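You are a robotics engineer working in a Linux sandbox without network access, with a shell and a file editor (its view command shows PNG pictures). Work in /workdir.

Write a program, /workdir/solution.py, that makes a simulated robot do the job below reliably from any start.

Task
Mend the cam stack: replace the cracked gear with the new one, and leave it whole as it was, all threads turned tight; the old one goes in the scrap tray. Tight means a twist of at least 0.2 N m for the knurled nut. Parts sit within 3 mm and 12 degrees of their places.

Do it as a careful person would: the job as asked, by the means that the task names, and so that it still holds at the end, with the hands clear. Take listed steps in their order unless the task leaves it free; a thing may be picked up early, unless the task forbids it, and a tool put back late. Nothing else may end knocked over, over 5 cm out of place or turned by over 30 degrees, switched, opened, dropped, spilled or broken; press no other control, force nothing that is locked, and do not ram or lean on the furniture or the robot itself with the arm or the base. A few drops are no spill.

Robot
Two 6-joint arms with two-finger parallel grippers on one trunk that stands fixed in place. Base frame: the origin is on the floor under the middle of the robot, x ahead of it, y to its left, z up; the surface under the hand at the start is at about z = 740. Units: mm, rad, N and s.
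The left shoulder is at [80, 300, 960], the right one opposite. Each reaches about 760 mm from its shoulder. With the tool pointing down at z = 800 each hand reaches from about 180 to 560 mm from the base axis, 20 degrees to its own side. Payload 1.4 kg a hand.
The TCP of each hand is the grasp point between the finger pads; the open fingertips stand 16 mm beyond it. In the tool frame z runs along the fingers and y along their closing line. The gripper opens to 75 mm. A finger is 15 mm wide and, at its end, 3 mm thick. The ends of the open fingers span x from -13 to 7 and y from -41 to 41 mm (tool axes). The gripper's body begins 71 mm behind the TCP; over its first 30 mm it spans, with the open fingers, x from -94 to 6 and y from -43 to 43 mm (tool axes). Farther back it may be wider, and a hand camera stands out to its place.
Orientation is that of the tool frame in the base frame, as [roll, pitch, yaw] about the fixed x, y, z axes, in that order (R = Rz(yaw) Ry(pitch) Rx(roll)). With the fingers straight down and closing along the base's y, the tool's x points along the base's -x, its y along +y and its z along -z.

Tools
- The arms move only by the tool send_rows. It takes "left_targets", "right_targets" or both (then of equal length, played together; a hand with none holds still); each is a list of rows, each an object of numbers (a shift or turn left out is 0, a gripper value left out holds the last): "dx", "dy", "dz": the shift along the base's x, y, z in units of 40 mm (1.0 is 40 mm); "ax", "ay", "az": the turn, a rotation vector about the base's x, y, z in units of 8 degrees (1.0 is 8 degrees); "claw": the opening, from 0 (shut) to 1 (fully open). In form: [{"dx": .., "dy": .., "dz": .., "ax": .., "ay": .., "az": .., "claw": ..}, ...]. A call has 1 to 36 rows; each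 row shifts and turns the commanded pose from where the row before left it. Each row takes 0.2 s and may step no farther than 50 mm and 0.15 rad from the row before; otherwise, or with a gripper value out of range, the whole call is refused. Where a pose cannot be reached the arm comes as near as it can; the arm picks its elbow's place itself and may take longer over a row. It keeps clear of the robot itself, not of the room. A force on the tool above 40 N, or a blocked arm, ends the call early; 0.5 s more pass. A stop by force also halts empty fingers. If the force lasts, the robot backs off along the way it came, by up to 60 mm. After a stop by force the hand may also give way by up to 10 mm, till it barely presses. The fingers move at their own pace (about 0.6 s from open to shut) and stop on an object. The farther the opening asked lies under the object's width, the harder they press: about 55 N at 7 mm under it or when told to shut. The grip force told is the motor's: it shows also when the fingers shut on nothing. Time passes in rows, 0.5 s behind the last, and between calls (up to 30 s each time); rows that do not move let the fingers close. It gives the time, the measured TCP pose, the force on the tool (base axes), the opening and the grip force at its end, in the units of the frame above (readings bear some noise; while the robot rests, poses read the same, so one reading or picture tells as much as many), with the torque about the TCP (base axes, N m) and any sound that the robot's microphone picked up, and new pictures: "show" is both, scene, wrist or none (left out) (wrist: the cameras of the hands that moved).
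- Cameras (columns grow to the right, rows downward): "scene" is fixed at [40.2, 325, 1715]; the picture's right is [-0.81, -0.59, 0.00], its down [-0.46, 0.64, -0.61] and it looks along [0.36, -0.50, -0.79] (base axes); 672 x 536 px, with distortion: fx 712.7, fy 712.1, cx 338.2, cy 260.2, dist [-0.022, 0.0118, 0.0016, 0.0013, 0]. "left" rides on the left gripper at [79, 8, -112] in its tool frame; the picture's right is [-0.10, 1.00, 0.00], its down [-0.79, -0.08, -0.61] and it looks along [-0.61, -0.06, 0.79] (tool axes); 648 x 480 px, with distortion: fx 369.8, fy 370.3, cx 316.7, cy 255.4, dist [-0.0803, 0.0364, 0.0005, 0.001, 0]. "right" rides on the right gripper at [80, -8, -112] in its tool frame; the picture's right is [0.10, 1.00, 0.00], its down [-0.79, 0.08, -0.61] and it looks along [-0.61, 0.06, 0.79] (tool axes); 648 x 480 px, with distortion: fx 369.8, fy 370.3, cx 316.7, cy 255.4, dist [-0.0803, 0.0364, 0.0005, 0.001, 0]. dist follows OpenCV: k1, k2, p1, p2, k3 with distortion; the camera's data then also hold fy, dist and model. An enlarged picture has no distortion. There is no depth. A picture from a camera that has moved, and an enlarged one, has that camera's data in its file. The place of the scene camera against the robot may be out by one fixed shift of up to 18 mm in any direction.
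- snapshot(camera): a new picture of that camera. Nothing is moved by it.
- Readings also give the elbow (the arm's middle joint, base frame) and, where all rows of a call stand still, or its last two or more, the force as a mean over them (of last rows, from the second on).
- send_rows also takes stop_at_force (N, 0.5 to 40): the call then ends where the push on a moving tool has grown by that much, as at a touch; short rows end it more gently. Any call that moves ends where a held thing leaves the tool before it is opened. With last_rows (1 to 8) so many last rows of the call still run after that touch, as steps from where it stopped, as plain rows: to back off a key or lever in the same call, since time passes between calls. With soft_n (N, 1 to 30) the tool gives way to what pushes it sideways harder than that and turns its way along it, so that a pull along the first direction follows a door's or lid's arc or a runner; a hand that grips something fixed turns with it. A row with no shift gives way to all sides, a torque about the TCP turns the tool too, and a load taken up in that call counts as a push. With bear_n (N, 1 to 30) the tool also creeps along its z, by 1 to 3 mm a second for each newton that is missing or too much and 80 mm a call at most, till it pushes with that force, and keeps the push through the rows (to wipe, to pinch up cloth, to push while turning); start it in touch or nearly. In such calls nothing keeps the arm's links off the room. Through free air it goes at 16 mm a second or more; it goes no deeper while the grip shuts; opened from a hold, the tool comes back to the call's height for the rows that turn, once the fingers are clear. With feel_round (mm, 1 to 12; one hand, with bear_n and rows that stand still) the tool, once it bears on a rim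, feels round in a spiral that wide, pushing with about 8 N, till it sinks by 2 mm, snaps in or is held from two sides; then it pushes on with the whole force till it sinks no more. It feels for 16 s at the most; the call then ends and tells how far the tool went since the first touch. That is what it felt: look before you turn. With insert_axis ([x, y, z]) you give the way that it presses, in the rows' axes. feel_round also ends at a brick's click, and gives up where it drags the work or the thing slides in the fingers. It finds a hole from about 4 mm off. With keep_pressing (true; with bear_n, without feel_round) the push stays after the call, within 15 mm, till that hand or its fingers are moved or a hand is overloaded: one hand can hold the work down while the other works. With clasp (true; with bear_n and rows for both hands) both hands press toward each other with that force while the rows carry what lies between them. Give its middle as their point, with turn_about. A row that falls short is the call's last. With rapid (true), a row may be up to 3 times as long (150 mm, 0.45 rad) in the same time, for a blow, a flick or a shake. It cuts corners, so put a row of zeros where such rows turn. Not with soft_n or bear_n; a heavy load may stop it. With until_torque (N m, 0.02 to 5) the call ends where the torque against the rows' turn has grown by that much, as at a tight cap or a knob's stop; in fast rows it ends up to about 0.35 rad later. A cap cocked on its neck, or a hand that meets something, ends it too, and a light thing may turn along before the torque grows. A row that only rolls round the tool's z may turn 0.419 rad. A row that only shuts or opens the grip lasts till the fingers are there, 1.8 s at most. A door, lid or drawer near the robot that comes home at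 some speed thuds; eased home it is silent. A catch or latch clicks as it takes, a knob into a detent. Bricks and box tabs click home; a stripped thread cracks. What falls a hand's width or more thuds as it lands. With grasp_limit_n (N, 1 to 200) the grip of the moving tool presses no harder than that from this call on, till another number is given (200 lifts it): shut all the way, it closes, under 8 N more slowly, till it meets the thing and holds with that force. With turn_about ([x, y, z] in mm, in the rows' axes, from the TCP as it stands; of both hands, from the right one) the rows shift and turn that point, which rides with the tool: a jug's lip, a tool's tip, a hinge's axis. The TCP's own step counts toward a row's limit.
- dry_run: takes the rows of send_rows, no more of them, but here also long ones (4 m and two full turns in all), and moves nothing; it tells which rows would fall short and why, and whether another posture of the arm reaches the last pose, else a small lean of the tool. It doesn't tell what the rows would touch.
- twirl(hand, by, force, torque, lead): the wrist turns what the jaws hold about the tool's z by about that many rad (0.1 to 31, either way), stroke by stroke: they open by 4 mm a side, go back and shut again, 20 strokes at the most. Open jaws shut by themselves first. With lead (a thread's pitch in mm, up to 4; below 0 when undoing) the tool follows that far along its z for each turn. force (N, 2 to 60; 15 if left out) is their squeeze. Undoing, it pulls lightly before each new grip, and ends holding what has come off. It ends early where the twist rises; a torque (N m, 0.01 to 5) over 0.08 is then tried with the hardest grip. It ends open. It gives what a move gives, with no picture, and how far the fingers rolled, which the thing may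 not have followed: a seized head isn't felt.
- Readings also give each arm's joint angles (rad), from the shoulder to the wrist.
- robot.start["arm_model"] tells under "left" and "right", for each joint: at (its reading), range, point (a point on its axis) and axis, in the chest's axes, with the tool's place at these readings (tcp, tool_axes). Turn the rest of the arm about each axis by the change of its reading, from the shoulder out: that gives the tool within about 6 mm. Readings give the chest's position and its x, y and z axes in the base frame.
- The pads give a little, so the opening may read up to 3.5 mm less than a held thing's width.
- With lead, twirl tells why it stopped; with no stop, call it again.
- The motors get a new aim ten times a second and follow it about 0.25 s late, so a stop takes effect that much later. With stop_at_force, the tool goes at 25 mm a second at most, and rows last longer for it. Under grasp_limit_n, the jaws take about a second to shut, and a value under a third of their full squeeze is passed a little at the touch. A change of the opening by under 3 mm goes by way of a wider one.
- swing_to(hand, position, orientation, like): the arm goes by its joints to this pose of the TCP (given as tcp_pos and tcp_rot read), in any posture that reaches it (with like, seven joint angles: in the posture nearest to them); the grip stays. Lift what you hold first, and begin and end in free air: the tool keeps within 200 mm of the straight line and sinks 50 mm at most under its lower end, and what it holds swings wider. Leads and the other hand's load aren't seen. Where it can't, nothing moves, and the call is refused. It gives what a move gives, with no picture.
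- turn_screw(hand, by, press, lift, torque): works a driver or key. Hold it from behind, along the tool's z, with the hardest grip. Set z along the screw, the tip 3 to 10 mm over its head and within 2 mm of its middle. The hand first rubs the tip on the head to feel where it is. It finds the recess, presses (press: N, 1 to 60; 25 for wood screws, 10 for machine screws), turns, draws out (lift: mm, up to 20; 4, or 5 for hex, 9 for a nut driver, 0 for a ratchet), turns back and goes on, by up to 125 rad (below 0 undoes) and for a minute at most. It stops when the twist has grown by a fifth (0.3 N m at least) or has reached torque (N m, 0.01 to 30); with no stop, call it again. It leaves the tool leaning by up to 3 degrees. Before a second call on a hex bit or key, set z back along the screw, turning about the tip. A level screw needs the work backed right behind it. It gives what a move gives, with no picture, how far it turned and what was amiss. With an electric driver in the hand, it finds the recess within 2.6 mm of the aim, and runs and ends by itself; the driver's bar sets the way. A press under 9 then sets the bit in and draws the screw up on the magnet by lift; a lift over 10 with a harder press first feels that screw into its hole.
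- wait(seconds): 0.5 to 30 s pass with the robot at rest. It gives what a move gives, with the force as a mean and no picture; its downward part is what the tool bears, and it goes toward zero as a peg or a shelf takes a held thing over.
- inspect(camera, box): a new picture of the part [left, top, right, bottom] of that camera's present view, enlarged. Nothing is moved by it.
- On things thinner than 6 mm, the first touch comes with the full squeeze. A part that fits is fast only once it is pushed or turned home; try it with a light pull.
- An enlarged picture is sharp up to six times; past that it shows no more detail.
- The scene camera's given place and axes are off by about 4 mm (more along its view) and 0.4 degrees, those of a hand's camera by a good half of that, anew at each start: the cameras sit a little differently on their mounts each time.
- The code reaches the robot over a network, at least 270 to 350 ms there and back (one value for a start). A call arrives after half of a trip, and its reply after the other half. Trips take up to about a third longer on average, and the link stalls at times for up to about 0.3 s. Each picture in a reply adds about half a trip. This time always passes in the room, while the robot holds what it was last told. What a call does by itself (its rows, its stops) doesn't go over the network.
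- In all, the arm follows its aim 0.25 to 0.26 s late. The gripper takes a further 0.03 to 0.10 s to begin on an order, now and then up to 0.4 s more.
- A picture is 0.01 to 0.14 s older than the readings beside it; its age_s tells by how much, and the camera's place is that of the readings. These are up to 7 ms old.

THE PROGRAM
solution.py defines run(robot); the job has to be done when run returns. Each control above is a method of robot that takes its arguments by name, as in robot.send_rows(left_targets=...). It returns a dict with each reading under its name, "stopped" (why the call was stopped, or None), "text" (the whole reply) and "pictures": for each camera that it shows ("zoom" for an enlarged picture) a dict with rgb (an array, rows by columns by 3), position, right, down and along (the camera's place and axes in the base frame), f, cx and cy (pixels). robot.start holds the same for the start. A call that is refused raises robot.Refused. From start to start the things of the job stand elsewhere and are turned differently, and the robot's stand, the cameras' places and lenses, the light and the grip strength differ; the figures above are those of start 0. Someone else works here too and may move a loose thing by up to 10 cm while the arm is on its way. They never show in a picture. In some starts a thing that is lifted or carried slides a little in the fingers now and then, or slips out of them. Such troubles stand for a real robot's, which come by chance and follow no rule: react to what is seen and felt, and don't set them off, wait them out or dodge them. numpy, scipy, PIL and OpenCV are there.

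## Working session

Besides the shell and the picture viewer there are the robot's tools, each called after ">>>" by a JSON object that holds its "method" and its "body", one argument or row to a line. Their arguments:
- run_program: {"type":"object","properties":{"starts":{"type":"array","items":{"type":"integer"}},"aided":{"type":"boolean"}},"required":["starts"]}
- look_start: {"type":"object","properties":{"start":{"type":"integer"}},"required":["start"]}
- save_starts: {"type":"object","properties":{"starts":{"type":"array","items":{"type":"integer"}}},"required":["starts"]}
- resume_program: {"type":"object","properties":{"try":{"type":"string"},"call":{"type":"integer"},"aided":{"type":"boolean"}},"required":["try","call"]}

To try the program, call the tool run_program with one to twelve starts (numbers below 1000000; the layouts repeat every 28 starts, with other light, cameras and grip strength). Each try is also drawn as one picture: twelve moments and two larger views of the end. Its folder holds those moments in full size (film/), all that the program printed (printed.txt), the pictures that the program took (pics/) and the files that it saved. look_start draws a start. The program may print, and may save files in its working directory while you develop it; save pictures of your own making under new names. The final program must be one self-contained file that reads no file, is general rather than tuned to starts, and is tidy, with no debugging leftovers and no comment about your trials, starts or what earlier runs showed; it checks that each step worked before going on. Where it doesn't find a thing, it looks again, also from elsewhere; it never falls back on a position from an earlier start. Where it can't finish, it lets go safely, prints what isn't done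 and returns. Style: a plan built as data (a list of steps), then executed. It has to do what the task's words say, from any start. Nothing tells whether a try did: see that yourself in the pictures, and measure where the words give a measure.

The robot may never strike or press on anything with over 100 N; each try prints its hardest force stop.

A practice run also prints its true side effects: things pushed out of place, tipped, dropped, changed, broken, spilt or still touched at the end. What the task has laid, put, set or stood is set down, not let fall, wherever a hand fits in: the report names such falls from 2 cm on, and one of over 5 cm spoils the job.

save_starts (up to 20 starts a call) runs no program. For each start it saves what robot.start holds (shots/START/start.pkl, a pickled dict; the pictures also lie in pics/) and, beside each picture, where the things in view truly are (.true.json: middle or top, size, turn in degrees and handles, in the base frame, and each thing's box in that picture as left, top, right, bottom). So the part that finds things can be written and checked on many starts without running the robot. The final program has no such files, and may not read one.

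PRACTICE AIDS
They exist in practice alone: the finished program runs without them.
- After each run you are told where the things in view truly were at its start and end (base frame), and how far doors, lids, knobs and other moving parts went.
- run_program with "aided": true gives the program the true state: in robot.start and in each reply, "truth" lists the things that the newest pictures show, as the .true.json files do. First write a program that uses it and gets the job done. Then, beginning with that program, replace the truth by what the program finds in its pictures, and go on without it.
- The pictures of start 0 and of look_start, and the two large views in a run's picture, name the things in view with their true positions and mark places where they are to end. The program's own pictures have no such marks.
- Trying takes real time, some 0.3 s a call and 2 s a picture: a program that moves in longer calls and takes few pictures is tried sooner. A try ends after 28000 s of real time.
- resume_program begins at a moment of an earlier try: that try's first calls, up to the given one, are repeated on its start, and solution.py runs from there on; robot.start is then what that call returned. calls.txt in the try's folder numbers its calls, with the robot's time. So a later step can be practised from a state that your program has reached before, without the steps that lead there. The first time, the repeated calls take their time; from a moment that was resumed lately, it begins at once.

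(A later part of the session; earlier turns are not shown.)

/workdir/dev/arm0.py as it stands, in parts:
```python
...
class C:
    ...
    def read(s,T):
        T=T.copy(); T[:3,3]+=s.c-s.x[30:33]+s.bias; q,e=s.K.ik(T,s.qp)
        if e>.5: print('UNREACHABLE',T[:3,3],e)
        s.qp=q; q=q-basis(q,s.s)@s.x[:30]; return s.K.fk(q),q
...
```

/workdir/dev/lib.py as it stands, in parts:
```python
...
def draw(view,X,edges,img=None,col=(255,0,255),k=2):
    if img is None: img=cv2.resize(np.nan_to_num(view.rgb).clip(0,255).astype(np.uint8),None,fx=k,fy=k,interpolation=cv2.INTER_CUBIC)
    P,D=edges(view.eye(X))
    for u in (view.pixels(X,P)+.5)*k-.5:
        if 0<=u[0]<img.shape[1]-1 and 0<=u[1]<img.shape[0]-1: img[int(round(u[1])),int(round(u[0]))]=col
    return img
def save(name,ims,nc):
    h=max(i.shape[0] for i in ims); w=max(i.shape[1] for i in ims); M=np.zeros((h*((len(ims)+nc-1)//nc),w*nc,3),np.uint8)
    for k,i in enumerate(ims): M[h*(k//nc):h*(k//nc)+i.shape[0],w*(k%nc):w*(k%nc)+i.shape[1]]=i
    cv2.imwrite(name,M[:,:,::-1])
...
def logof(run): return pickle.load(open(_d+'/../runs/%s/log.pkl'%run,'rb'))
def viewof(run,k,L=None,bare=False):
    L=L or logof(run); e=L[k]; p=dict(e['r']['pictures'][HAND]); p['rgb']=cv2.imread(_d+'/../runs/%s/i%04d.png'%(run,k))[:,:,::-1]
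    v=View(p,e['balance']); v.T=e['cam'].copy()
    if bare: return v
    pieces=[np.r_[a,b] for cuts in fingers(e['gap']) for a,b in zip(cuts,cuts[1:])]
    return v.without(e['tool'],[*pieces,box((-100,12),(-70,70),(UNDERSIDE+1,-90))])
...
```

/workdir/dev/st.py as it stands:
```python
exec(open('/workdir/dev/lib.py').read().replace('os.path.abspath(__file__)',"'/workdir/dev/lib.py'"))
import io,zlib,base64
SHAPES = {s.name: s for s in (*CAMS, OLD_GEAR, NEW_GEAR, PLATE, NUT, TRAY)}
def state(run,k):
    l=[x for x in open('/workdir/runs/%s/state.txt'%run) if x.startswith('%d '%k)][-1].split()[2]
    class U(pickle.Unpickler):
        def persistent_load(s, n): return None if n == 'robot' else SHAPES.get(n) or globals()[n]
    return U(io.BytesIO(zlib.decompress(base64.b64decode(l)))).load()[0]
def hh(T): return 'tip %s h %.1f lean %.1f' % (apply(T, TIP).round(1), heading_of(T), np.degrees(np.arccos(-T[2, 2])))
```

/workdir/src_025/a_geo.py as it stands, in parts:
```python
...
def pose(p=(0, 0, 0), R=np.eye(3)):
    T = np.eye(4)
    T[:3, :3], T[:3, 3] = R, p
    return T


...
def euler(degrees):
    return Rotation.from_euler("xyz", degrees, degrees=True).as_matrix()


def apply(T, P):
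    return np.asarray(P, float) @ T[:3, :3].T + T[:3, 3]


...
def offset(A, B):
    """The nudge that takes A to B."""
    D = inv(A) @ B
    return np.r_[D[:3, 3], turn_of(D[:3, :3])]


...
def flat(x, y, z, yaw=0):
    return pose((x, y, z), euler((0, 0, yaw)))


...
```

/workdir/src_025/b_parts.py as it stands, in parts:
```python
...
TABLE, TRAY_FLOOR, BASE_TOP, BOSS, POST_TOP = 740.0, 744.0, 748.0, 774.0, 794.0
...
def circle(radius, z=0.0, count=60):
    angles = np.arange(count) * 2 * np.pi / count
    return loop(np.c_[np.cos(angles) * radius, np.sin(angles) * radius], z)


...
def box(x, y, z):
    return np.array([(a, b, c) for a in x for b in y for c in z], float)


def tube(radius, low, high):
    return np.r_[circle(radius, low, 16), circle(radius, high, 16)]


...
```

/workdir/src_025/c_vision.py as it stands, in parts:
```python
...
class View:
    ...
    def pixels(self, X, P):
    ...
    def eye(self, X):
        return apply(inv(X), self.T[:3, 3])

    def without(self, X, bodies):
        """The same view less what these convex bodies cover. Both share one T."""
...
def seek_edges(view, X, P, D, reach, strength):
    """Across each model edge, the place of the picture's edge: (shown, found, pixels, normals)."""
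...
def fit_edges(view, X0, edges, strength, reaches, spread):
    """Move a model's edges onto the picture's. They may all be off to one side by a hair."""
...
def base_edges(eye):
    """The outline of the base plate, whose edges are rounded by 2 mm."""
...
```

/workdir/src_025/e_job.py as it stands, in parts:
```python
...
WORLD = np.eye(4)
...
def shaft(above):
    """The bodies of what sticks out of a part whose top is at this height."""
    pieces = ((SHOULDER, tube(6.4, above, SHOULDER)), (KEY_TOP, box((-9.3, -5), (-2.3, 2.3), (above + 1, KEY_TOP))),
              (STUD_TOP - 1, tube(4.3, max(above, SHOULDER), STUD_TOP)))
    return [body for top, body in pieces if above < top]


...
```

```bash
cd /workdir && cat > t51.py <<'E'
exec(open('/workdir/dev/st.py').read())
import re
ims=[]
for run in ['025_start90','022_start58','022_start64','022_start60','022_start63','025_start103','025_start89','022_start73']:
    L=logof(run); ls=open('runs/%s/out.txt'%run).read().split('=== 4')[1].split('=== 5')[0]
    ks=[int(k) for k in re.findall(r'  (\d+) look',ls)][:3]
    for k in ks:
        v=viewof(run,k,L); v=v.without(WORLD,[tube(26,BASE_TOP+10,872),*shaft(BOSS)])
        X=flat(0,0,BASE_TOP); s=''
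        for sp in (0.08,0.02,0.01):
            f=fit_edges(v,X,base_edges,base_edge,(4,2.5,1.5,1.5),[15]*3+[sp]*2+[0.08]); o=offset(X,f.X)
            s+=' | %s %s n%d %.2f'%(o[:3].round(1),np.degrees(o[3:5]).round(1),f.count,f.share)
        print(run,k,s)
    if len(ims)<2:
        f=fit_edges(v,X,base_edges,base_edge,(4,2.5,1.5,1.5),[15]*3+[0.01]*2+[0.08])
        P,D=base_edges(v.eye(f.X)); shown,found,uv,nrm=seek_edges(v,f.X,P,D,6,base_edge)
        im=draw(v,f.X,base_edges,k=2)
        for u in uv[found]: cv2.circle(im,tuple(int(a) for a in ((u+.5)*2).round()),1,(0,255,255),-1)
        ims.append(im)
save('tmp.png',ims,1)
E
python3 t51.py
```

```text
025_start90 26  | [-0.1  0.1  2. ] [-4.  -0.1] n73 0.82 | [-0.2  0.   0.7] [-1.3 -0. ] n54 0.68 | [-0.3 -0.  -1.1] [-0.1  0. ] n62 0.74
025_start90 32  | [ 0.1 -0.2  4.8] [-6.6 -0.2] n72 0.79 | [-0.4 -0.3 -1. ] [-0.2  0. ] n74 0.80 | [-0.4 -0.3 -1. ] [-0.  0.] n75 0.81
025_start90 36  | [-0.  -0.2  4.3] [-6.3 -0.2] n70 0.78 | [-0.6 -0.2 -1.6] [0. 0.] n70 0.79 | [-0.6 -0.2 -1.6] [-0.  0.] n71 0.79
022_start58 38  | [-1.8 -0.  -1.3] [-0.5  0.1] n74 0.82 | [-1.8 -0.  -1.5] [-0.3  0. ] n74 0.82 | [-1.8 -0.  -1.5] [-0.1  0. ] n76 0.83
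022_start58 44  | [-1.5 -0.   3.2] [-5.1 -0.4] n77 0.78 | [-1.9  0.2 -1.1] [-0. -0.] n77 0.79 | [-1.9  0.2 -1.2] [ 0.1 -0. ] n84 0.83
022_start58 48  | [-1.5  0.   1.9] [-6.  -1.8] n92 0.82 | [-1.8  0.1 -2.6] [-0.  -0.2] n98 0.85 | [-1.   1.4  5.3] [-0.1 -0.1] n91 0.81
022_start64 26  | [-0.1  0.1  1.5] [-2.8 -0.1] n61 0.73 | [-0.2 -0.  -0.8] [-0.1  0. ] n61 0.75 | [-0.2 -0.  -0.8] [-0.1  0. ] n69 0.81
022_start64 32  | [-0.1 -0.2  3.9] [-5.8 -0.2] n68 0.76 | [-0.5 -0.2 -0.4] [-0.5  0. ] n75 0.82 | [-0.5 -0.2 -0.6] [-0.2  0. ] n77 0.83
022_start64 38  | [ 0.  -0.1  4.2] [-6.4 -0.2] n72 0.80 | [-0.5 -0.1 -1.3] [-0.  0.] n72 0.81 | [-0.5 -0.1 -1.3] [-0.  0.] n73 0.81
022_start60 26  | [-0.2 -0.1 -0.1] [-0.3 -0.6] n62 0.76 | [-0.1 -0.2 -0.1] [-0.  -0.2] n68 0.79 | [-0.1 -0.1  0. ] [ 0.  -0.1] n70 0.81
022_start60 32  | [-0.2  0.  -0.1] [-0.8 -1.4] n87 0.86 | [-0.1  0.   0.2] [-0.3 -0.4] n87 0.86 | [-0.1  0.1  0.3] [-0.1 -0.1] n84 0.83
022_start60 38  | [-0.5 -0.1 -0.5] [-1.9 -3.9] n82 0.83 | [-0.2  0.1  0.3] [-0.1 -0.7] n83 0.82 | [-0.1  0.   0.1] [ 0.  -0.2] n80 0.80
022_start63 29  | [-0.1  0.   1.4] [-1.7 -0.1] n68 0.80 | [-0.1  0.   0.7] [-0.5 -0. ] n67 0.80 | [-0.2  0.   0.4] [-0.2 -0. ] n68 0.80
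022_start63 35  | [-0.3 -0.3  5. ] [-6.4 -0.4] n76 0.80 | [-0.7 -0.3 -0. ] [-0.5 -0. ] n76 0.79 | [-0.7 -0.3 -0.3] [-0.1 -0. ] n78 0.82
022_start63 40  | [-0.1  0.   0.3] [-0.2 -0.1] n87 0.85 | [-0.1  0.   0.3] [-0.   0.1] n86 0.85 | [-0.1  0.   0.2] [-0.  0.] n83 0.83
025_start103 26  | [-0.2  0.   0.6] [-0.6 -0. ] n66 0.79 | [-0.2  0.   0.5] [-0.2 -0. ] n67 0.79 | [-0.2 -0.   0.3] [-0.1 -0. ] n68 0.80
025_start103 32  | [-0.7  0.1 -0.7] [-0.1  0.5] n95 0.85 | [-0.8  0.2 -0.7] [-0.2 -0. ] n96 0.85 | [-0.8  0.1 -0.9] [-0.  0.] n94 0.85
025_start103 38  | [-0.2  0.   0.2] [-0.3 -0.2] n91 0.85 | [-0.1  0.   0.3] [-0.3 -0. ] n91 0.84 | [-0.1  0.   0.2] [-0.1 -0. ] n89 0.83
025_start89 26  | [-0.2 -0.2 -0.1] [-0.4 -1. ] n71 0.77 | [-0.1 -0.1  0. ] [-0.1 -0.2] n79 0.82 | [-0.1 -0.1  0.1] [ 0.  -0.1] n78 0.82
025_start89 31  | [-0.5 -0.1 -0.5] [-2.  -3.6] n91 0.85 | [-0.2  0.   0.4] [-0.5 -0.7] n88 0.82 | [-0.2  0.1  0.2] [-0.  -0.1] n77 0.76
025_start89 37  | [-0.3 -0.1 -0.1] [-1.5 -2.8] n88 0.82 | [-0.1  0.   0.2] [-0.2 -0.2] n85 0.79 | [-0.1  0.1  1. ] [-0.2 -0. ] n91 0.83
022_start73 41  | [-0.1  0.1  2.5] [-3.3 -0.1] n68 0.75 | [-0.3  0.2  0. ] [-0.3  0. ] n67 0.75 | [-0.3  0.2  0. ] [-0.1  0. ] n62 0.71
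022_start73 47  | [-0.7  0.4 -0.5] [-0.8 -1.1] n79 0.76 | [-0.6  0.5  0. ] [-0.6 -0.2] n97 0.86 | [-0.6  0.5 -0.1] [-0.2 -0. ] n97 0.86
022_start73 52  | [-0.2  0.1 -0.1] [0.1 0. ] n89 0.83 | [-0.2  0.1 -0.1] [0.1 0.1] n89 0.83 | [-0.2  0.1 -0.1] [ 0. -0.] n90 0.84
```

View /workdir/tmp.png

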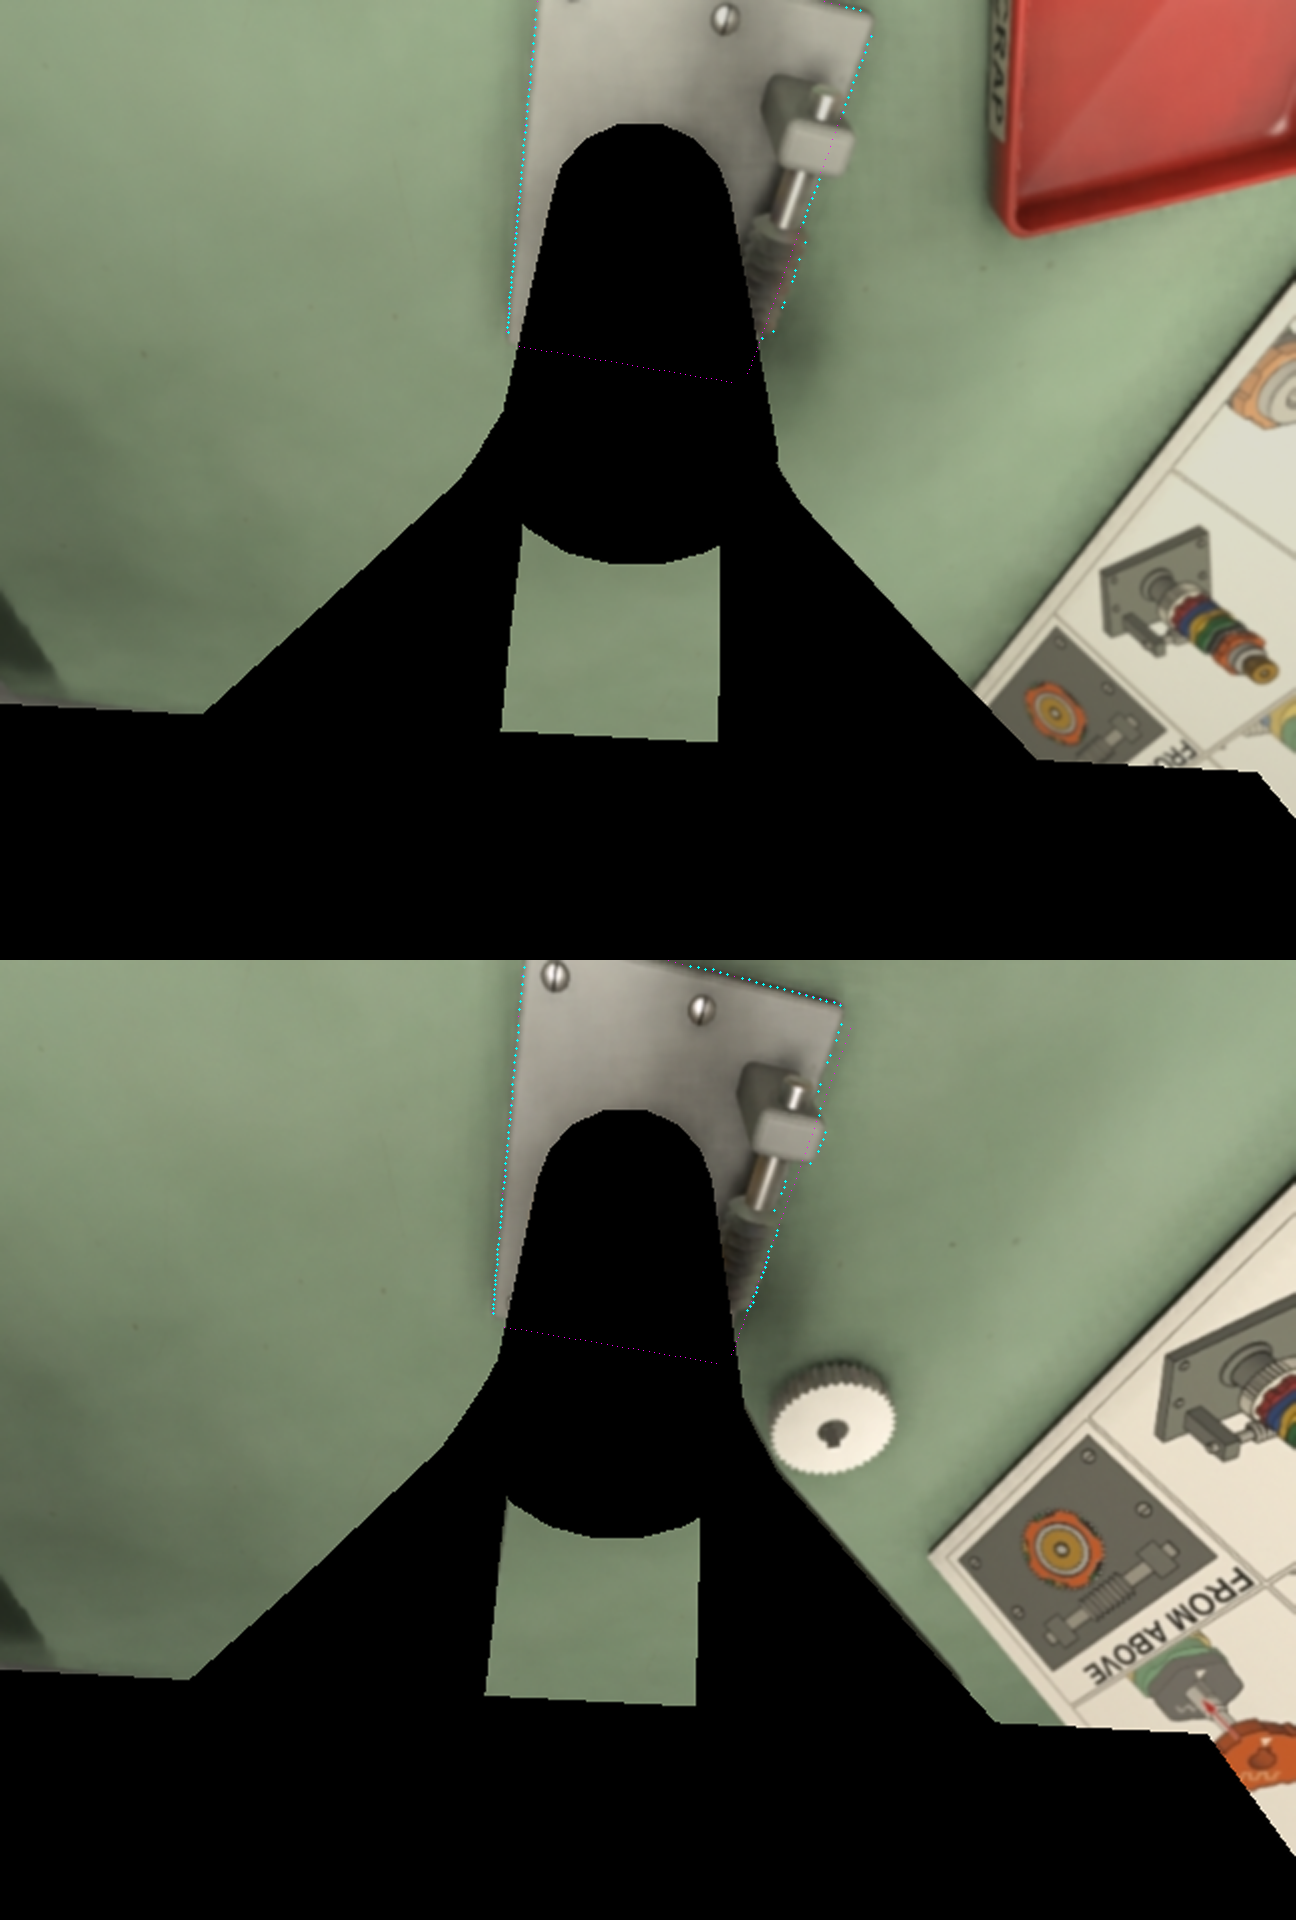

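```bash
cd /workdir && cat > t52.py <<'E'
exec(open('/workdir/dev/st.py').read())
import re
WORM=[box((28.5,41.5),side*np.array([29,41]),(BASE_TOP,POST_TOP-3)) for side in (-1,1)]+[apply(pose((35,0,782),euler((90,0,0))),tube(r,-l,l)) for r,l in ((8,15),(3.5,50))]
ims=[]
run='025_start90'; L=logof(run)
ks=[k for k,e in enumerate(L) if 'cam' in e]
for k in [5,8,11,18,22,26]:
    v=viewof(run,k,L,True)
    im=cv2.resize(v.rgb.clip(0,255).astype(np.uint8),None,fx=3,fy=3,interpolation=cv2.INTER_CUBIC)
    for b in WORM:
        cv2.polylines(im,[cv2.convexHull(((v.pixels(WORLD,b)+.5)*3).round().astype(np.int32))],True,(255,0,255),1)
    u=(v.pixels(WORLD,np.array([[35,0,775.]]))[0]*3).astype(int); im=np.pad(im,((900,900),(900,900),(0,0)))
    u=u.clip(-500,2400)+900; ims.append(im[u[1]-300:u[1]+300,u[0]-330:u[0]+330])
save('tmp.png',ims,3)
E
python3 t52.py
```

```text
(no output)
```

View /workdir/tmp.png

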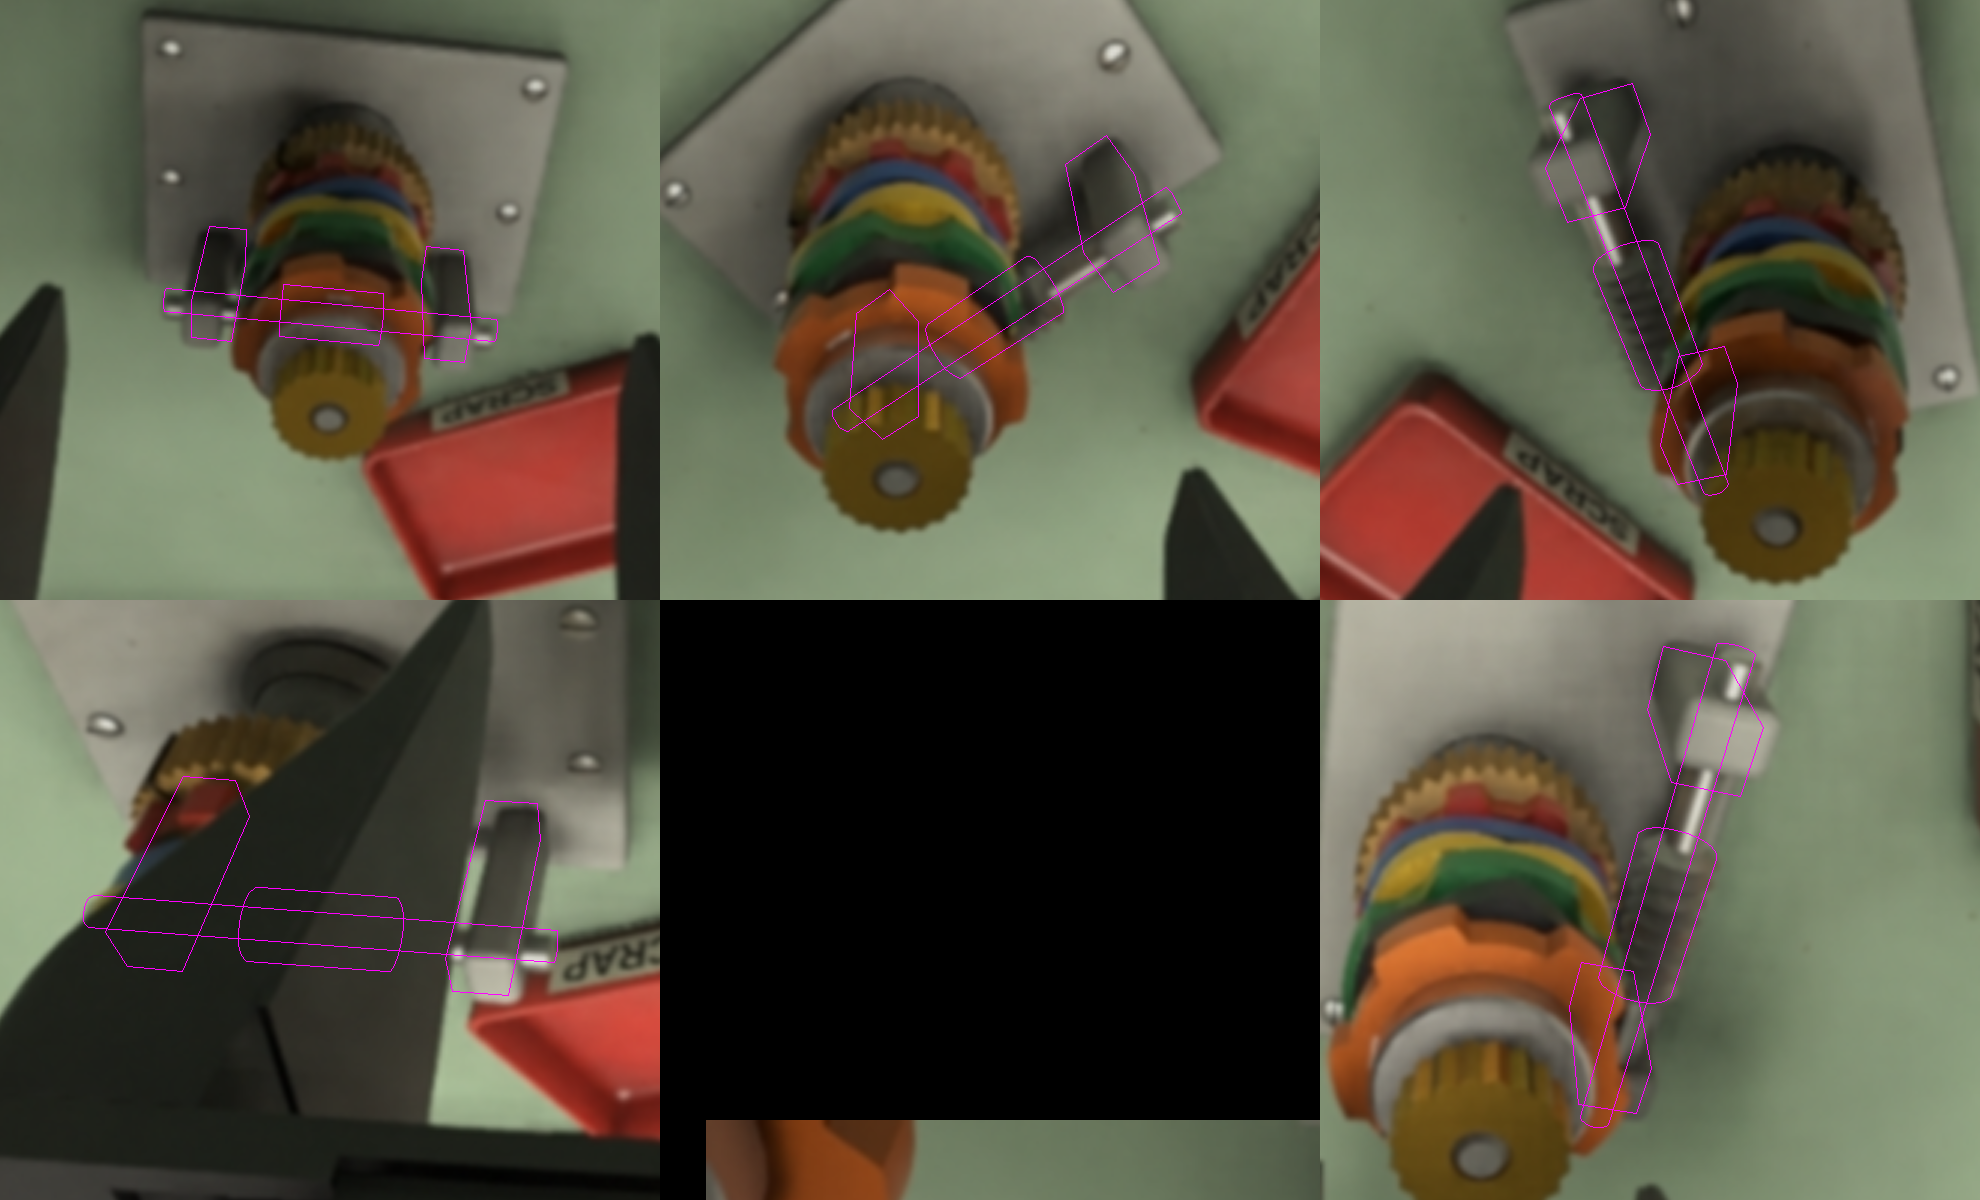

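```bash
cd /workdir && cat > t53.py <<'E'
exec(open('/workdir/dev/st.py').read())
import re
WORM=[box((28,44),side*np.array([29,43]),(BASE_TOP,POST_TOP)) for side in (-1,1)]+[apply(pose((36,0,782),euler((90,0,0))),tube(r,-l,l)) for r,l in ((9,16),(4.5,51))]
for run in ['025_start90','022_start58','022_start64','022_start60','022_start63','025_start103','025_start89','022_start73']:
  L=logof(run)
  for a,b in (('=== 4','=== 5'),('=== 23','=== 24')):
    ls=open('runs/%s/out.txt'%run).read().split(a+' ')[1].split(b)[0]
    ks=[int(k) for k in re.findall(r'  (\d+) look',ls)][:3 if a=='=== 4' else 2]
    for k in ks:
        v=viewof(run,k,L); v=v.without(WORLD,[tube(26,BASE_TOP+10,872),*shaft(BOSS),*WORM])
        X=flat(0,0,BASE_TOP); s=''
        for sp in (0.08,0.025):
            f=fit_edges(v,X,base_edges,base_edge,(4,2.5,1.5,1.5),[15]*3+[sp]*2+[0.08]); o=offset(X,f.X)
            s+=' | %s %s n%d %.2f sd %s'%(o[:3].round(1),np.degrees(o[3:5]).round(1),f.count,f.share,np.sqrt(np.diag(f.cov))[:3].round(1))
        print(run,k,s)
E
python3 t53.py
```

```text
025_start90 26  | [-0.3 -0.  -0.8] [-0.5  0. ] n48 0.91 sd [ 0.7 15.   4.3] | [-0.3  0.  -1.3] [-0.1  0. ] n52 0.95 sd [ 0.3 15.   1.8]
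025_start90 32  | [-0.4 -0.2 -1.1] [-0.  0.] n61 0.96 sd [0.7 0.3 4.2] | [-0.4 -0.2 -1.1] [-0.  0.] n60 0.95 sd [0.2 0.3 1.7]
025_start90 36  | [-0.6 -0.1 -1.4] [-0.   0.2] n56 0.94 sd [0.7 0.4 4.3] | [-0.6 -0.2 -1.5] [-0.  0.] n56 0.93 sd [0.3 0.3 1.7]
025_start90 902  | [-0.1 -0.1 -0.6] [-0.9 -0. ] n83 0.90 sd [0.2 0.2 0.7] | [-0.1 -0.2 -0.6] [-0.7  0.1] n81 0.89 sd [0.2 0.2 0.7]
025_start90 908  | [-0.1  0.2 -0.3] [-0.7 -0.4] n95 0.92 sd [0.2 0.1 0.6] | [-0.1  0.1 -0.4] [-0.5 -0.2] n100 0.95 sd [0.2 0.1 0.6]
022_start58 38  | [-1.8 -0.  -1.2] [-0.5  0.1] n50 0.93 sd [ 0.8 15.   4.1] | [-1.8 -0.  -1.6] [-0.1  0. ] n53 0.95 sd [ 0.3 15.   1.7]
022_start58 44  | [-2.   0.2 -1.3] [-0.1 -0.5] n68 0.97 sd [0.7 0.4 3.6] | [-1.9  0.2 -1.2] [-0. -0.] n69 0.98 sd [0.3 0.3 1.6]
022_start58 48  | [-2.1  0.2 -4. ] [ 0.7 -1.8] n79 0.96 sd [0.4 0.3 2.8] | [-1.9  0.1 -2.8] [ 0.2 -0.3] n75 0.94 sd [0.2 0.2 1.6]
022_start58 495  | [ 0.  -0.   0.1] [-0.2 -0. ] n84 0.91 sd [0.2 0.2 0.8] | [ 0.  -0.   0.1] [-0.2  0. ] n90 0.94 sd [0.2 0.2 0.7]
022_start58 501  | [-0.1 -0.1 -0.1] [ 0.2 -0.1] n96 0.93 sd [0.2 0.1 0.7] | [-0.1 -0.1 -0. ] [ 0.1 -0. ] n100 0.95 sd [0.2 0.1 0.6]
022_start64 26  | [-0.2 -0.  -0.7] [-0.2  0. ] n46 0.89 sd [ 0.7 15.   4.3] | [-0.3  0.  -0.9] [-0.  0.] n48 0.91 sd [ 0.3 15.   1.8]
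022_start64 32  | [-0.5 -0.2 -0.6] [-0.3  0.1] n59 0.95 sd [0.7 0.3 4.4] | [-0.5 -0.2 -1. ] [-0.  0.] n60 0.96 sd [0.2 0.3 1.7]
022_start64 38  | [-0.5 -0.1 -1.3] [-0.   0.1] n59 0.98 sd [0.7 0.4 4.4] | [-0.5 -0.1 -1.4] [-0.  0.] n57 0.97 sd [0.2 0.3 1.7]
022_start64 567  | [ 0.  -0.1  0.5] [-0.3  0.4] n93 0.97 sd [0.2 0.2 0.6] | [-0.  -0.1  0.5] [-0.2  0.3] n86 0.93 sd [0.2 0.2 0.6]
022_start64 572  | [-0.  -0.   0.3] [-0.3  0.2] n90 0.94 sd [0.2 0.1 0.7] | [-0.  -0.   0.3] [-0.3  0.1] n92 0.95 sd [0.2 0.1 0.6]
022_start60 26  | [-0.1 -0.1 -0.1] [-0.  -0.2] n60 0.98 sd [0.3 0.3 1. ] | [-0.1 -0.1 -0. ] [ 0.1 -0.1] n56 0.95 sd [0.2 0.3 0.9]
022_start60 32  | [-0.2  0.  -0. ] [-0.4 -0.6] n67 0.96 sd [0.3 0.2 0.9] | [-0.1  0.   0.1] [-0.1 -0.1] n68 0.96 sd [0.1 0.2 0.7]
022_start60 38  | [-0.2 -0.  -0.4] [-0.2 -0.4] n75 0.97 sd [0.3 0.2 0.9] | [-0.2 -0.  -0.3] [-0.  -0.1] n77 0.98 sd [0.1 0.2 0.7]
022_start60 512  | [ 0.1 -0.2  0.7] [-0.4 -0. ] n76 0.89 sd [0.2 0.2 0.7] | [ 0.1 -0.2  0.6] [-0.3  0.1] n79 0.91 sd [0.2 0.2 0.7]
022_start60 518  | [ 0.1 -0.2  0.6] [-0.4  0.3] n94 0.94 sd [0.2 0.2 0.6] | [ 0.1 -0.2  0.5] [-0.4  0.2] n97 0.95 sd [0.2 0.2 0.6]
022_start63 29  | [-0.2  0.   0.6] [-0.5 -0. ] n49 0.91 sd [ 0.7 15.   4.2] | [-0.2  0.   0.1] [-0.1 -0. ] n53 0.95 sd [ 0.2 15.   1.7]
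022_start63 35  | [-0.8 -0.3 -0.5] [-0.2 -0.2] n64 0.97 sd [0.6 0.3 4.2] | [-0.8 -0.3 -0.6] [-0. -0.] n61 0.94 sd [0.2 0.2 1.7]
022_start63 40  | [-0.1  0.   0.3] [-0.2  0. ] n72 0.99 sd [0.3 0.2 0.9] | [-0.1  0.   0.3] [-0.1  0.1] n73 0.99 sd [0.2 0.2 0.8]
022_start63 471  | [ 0.  -0.1  0.6] [-0.6  0.1] n95 0.94 sd [0.2 0.1 0.7] | [ 0.  -0.1  0.5] [-0.5  0.1] n90 0.91 sd [0.2 0.1 0.6]
022_start63 477  | [-0.  -0.1  0.4] [-0.4 -0. ] n93 0.92 sd [0.2 0.1 0.7] | [-0.  -0.1  0.4] [-0.3 -0. ] n96 0.93 sd [0.2 0.1 0.6]
025_start103 26  | [-0.2 -0.  -0.1] [0.3 0. ] n54 0.96 sd [ 0.7 15.   2.4] | [-0.2  0.   0.3] [-0.1 -0. ] n52 0.95 sd [ 0.2 15.   1.2]
025_start103 32  | [-0.8  0.2 -1. ] [0.1 0.2] n73 0.97 sd [0.7 0.4 3.4] | [-0.8  0.2 -0.9] [-0.  0.] n76 1.00 sd [0.3 0.2 1.6]
025_start103 38  | [-0.1  0.   0.4] [-0.4 -0.2] n73 0.97 sd [0.7 0.3 3.1] | [-0.1  0.1  0.2] [-0.1 -0. ] n71 0.96 sd [0.3 0.3 1.5]
025_start103 532  | [-0.2 -0.2  0.5] [-0.3 -0.8] n85 0.92 sd [0.2 0.2 0.8] | [-0.2 -0.2  0.5] [-0.1 -0.4] n90 0.94 sd [0.1 0.2 0.7]
025_start103 538  | [-0.1 -0.2  0.5] [ 0.1 -0.2] n88 0.94 sd [0.2 0.2 0.7] | [-0.2 -0.2  0.4] [ 0.2 -0.2] n84 0.91 sd [0.1 0.2 0.7]
025_start89 26  | [-0.1 -0.2 -0.1] [ 0.  -0.1] n61 0.94 sd [0.3 0.3 1. ] | [-0.1 -0.1 -0.1] [ 0. -0.] n63 0.95 sd [0.2 0.2 0.9]
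025_start89 31  | [-0.2 -0.  -0.3] [-0.3 -0.6] n77 0.96 sd [0.3 0.2 0.9] | [-0.2  0.  -0.2] [-0.1 -0.1] n76 0.95 sd [0.1 0.2 0.7]
025_start89 37  | [-0.2 -0.  -0.1] [-0.3 -0.5] n84 0.97 sd [0.2 0.3 0.9] | [-0.1 -0.  -0. ] [-0.1 -0.1] n85 0.98 sd [0.1 0.2 0.8]
025_start89 542  | [ 0.  -0.2  0.7] [-0.5 -0.2] n87 0.89 sd [0.2 0.1 0.7] | [-0.  -0.2  0.7] [-0.3 -0.1] n92 0.91 sd [0.2 0.1 0.7]
025_start89 547  | [-0.  -0.2  0.5] [-0.3 -0.1] n105 0.97 sd [0.2 0.1 0.7] | [-0.  -0.2  0.5] [-0.3 -0.1] n100 0.95 sd [0.2 0.1 0.6]
022_start73 41  | [-0.3  0.2 -0.1] [-0.1  0.1] n53 0.89 sd [0.6 0.4 4.5] | [-0.4  0.2 -0.4] [-0.  0.] n54 0.90 sd [0.2 0.3 1.9]
022_start73 47  | [-0.8  0.5 -1.6] [ 0.5 -1.1] n75 0.94 sd [0.4 0.3 2.9] | [-0.6  0.5 -0.4] [-0.2 -0.1] n79 0.96 sd [0.2 0.2 0.8]
022_start73 52  | [-0.2  0.1 -0.1] [-0.  -0.1] n73 0.95 sd [0.3 0.2 0.9] | [-0.1  0.1  0. ] [-0.  0.] n69 0.92 sd [0.2 0.2 1.7]
022_start73 540  | [ 0.1 -0.1  0.5] [-0.3 -0.1] n105 0.96 sd [0.2 0.1 0.6] | [ 0.  -0.1  0.5] [-0.2  0.1] n99 0.93 sd [0.2 0.1 0.6]
022_start73 545  | [ 0.1 -0.   0.5] [-0.3 -0.1] n98 0.93 sd [0.2 0.1 0.7] | [ 0.1 -0.1  0.4] [-0.3  0. ] n96 0.92 sd [0.2 0.1 0.6]
```

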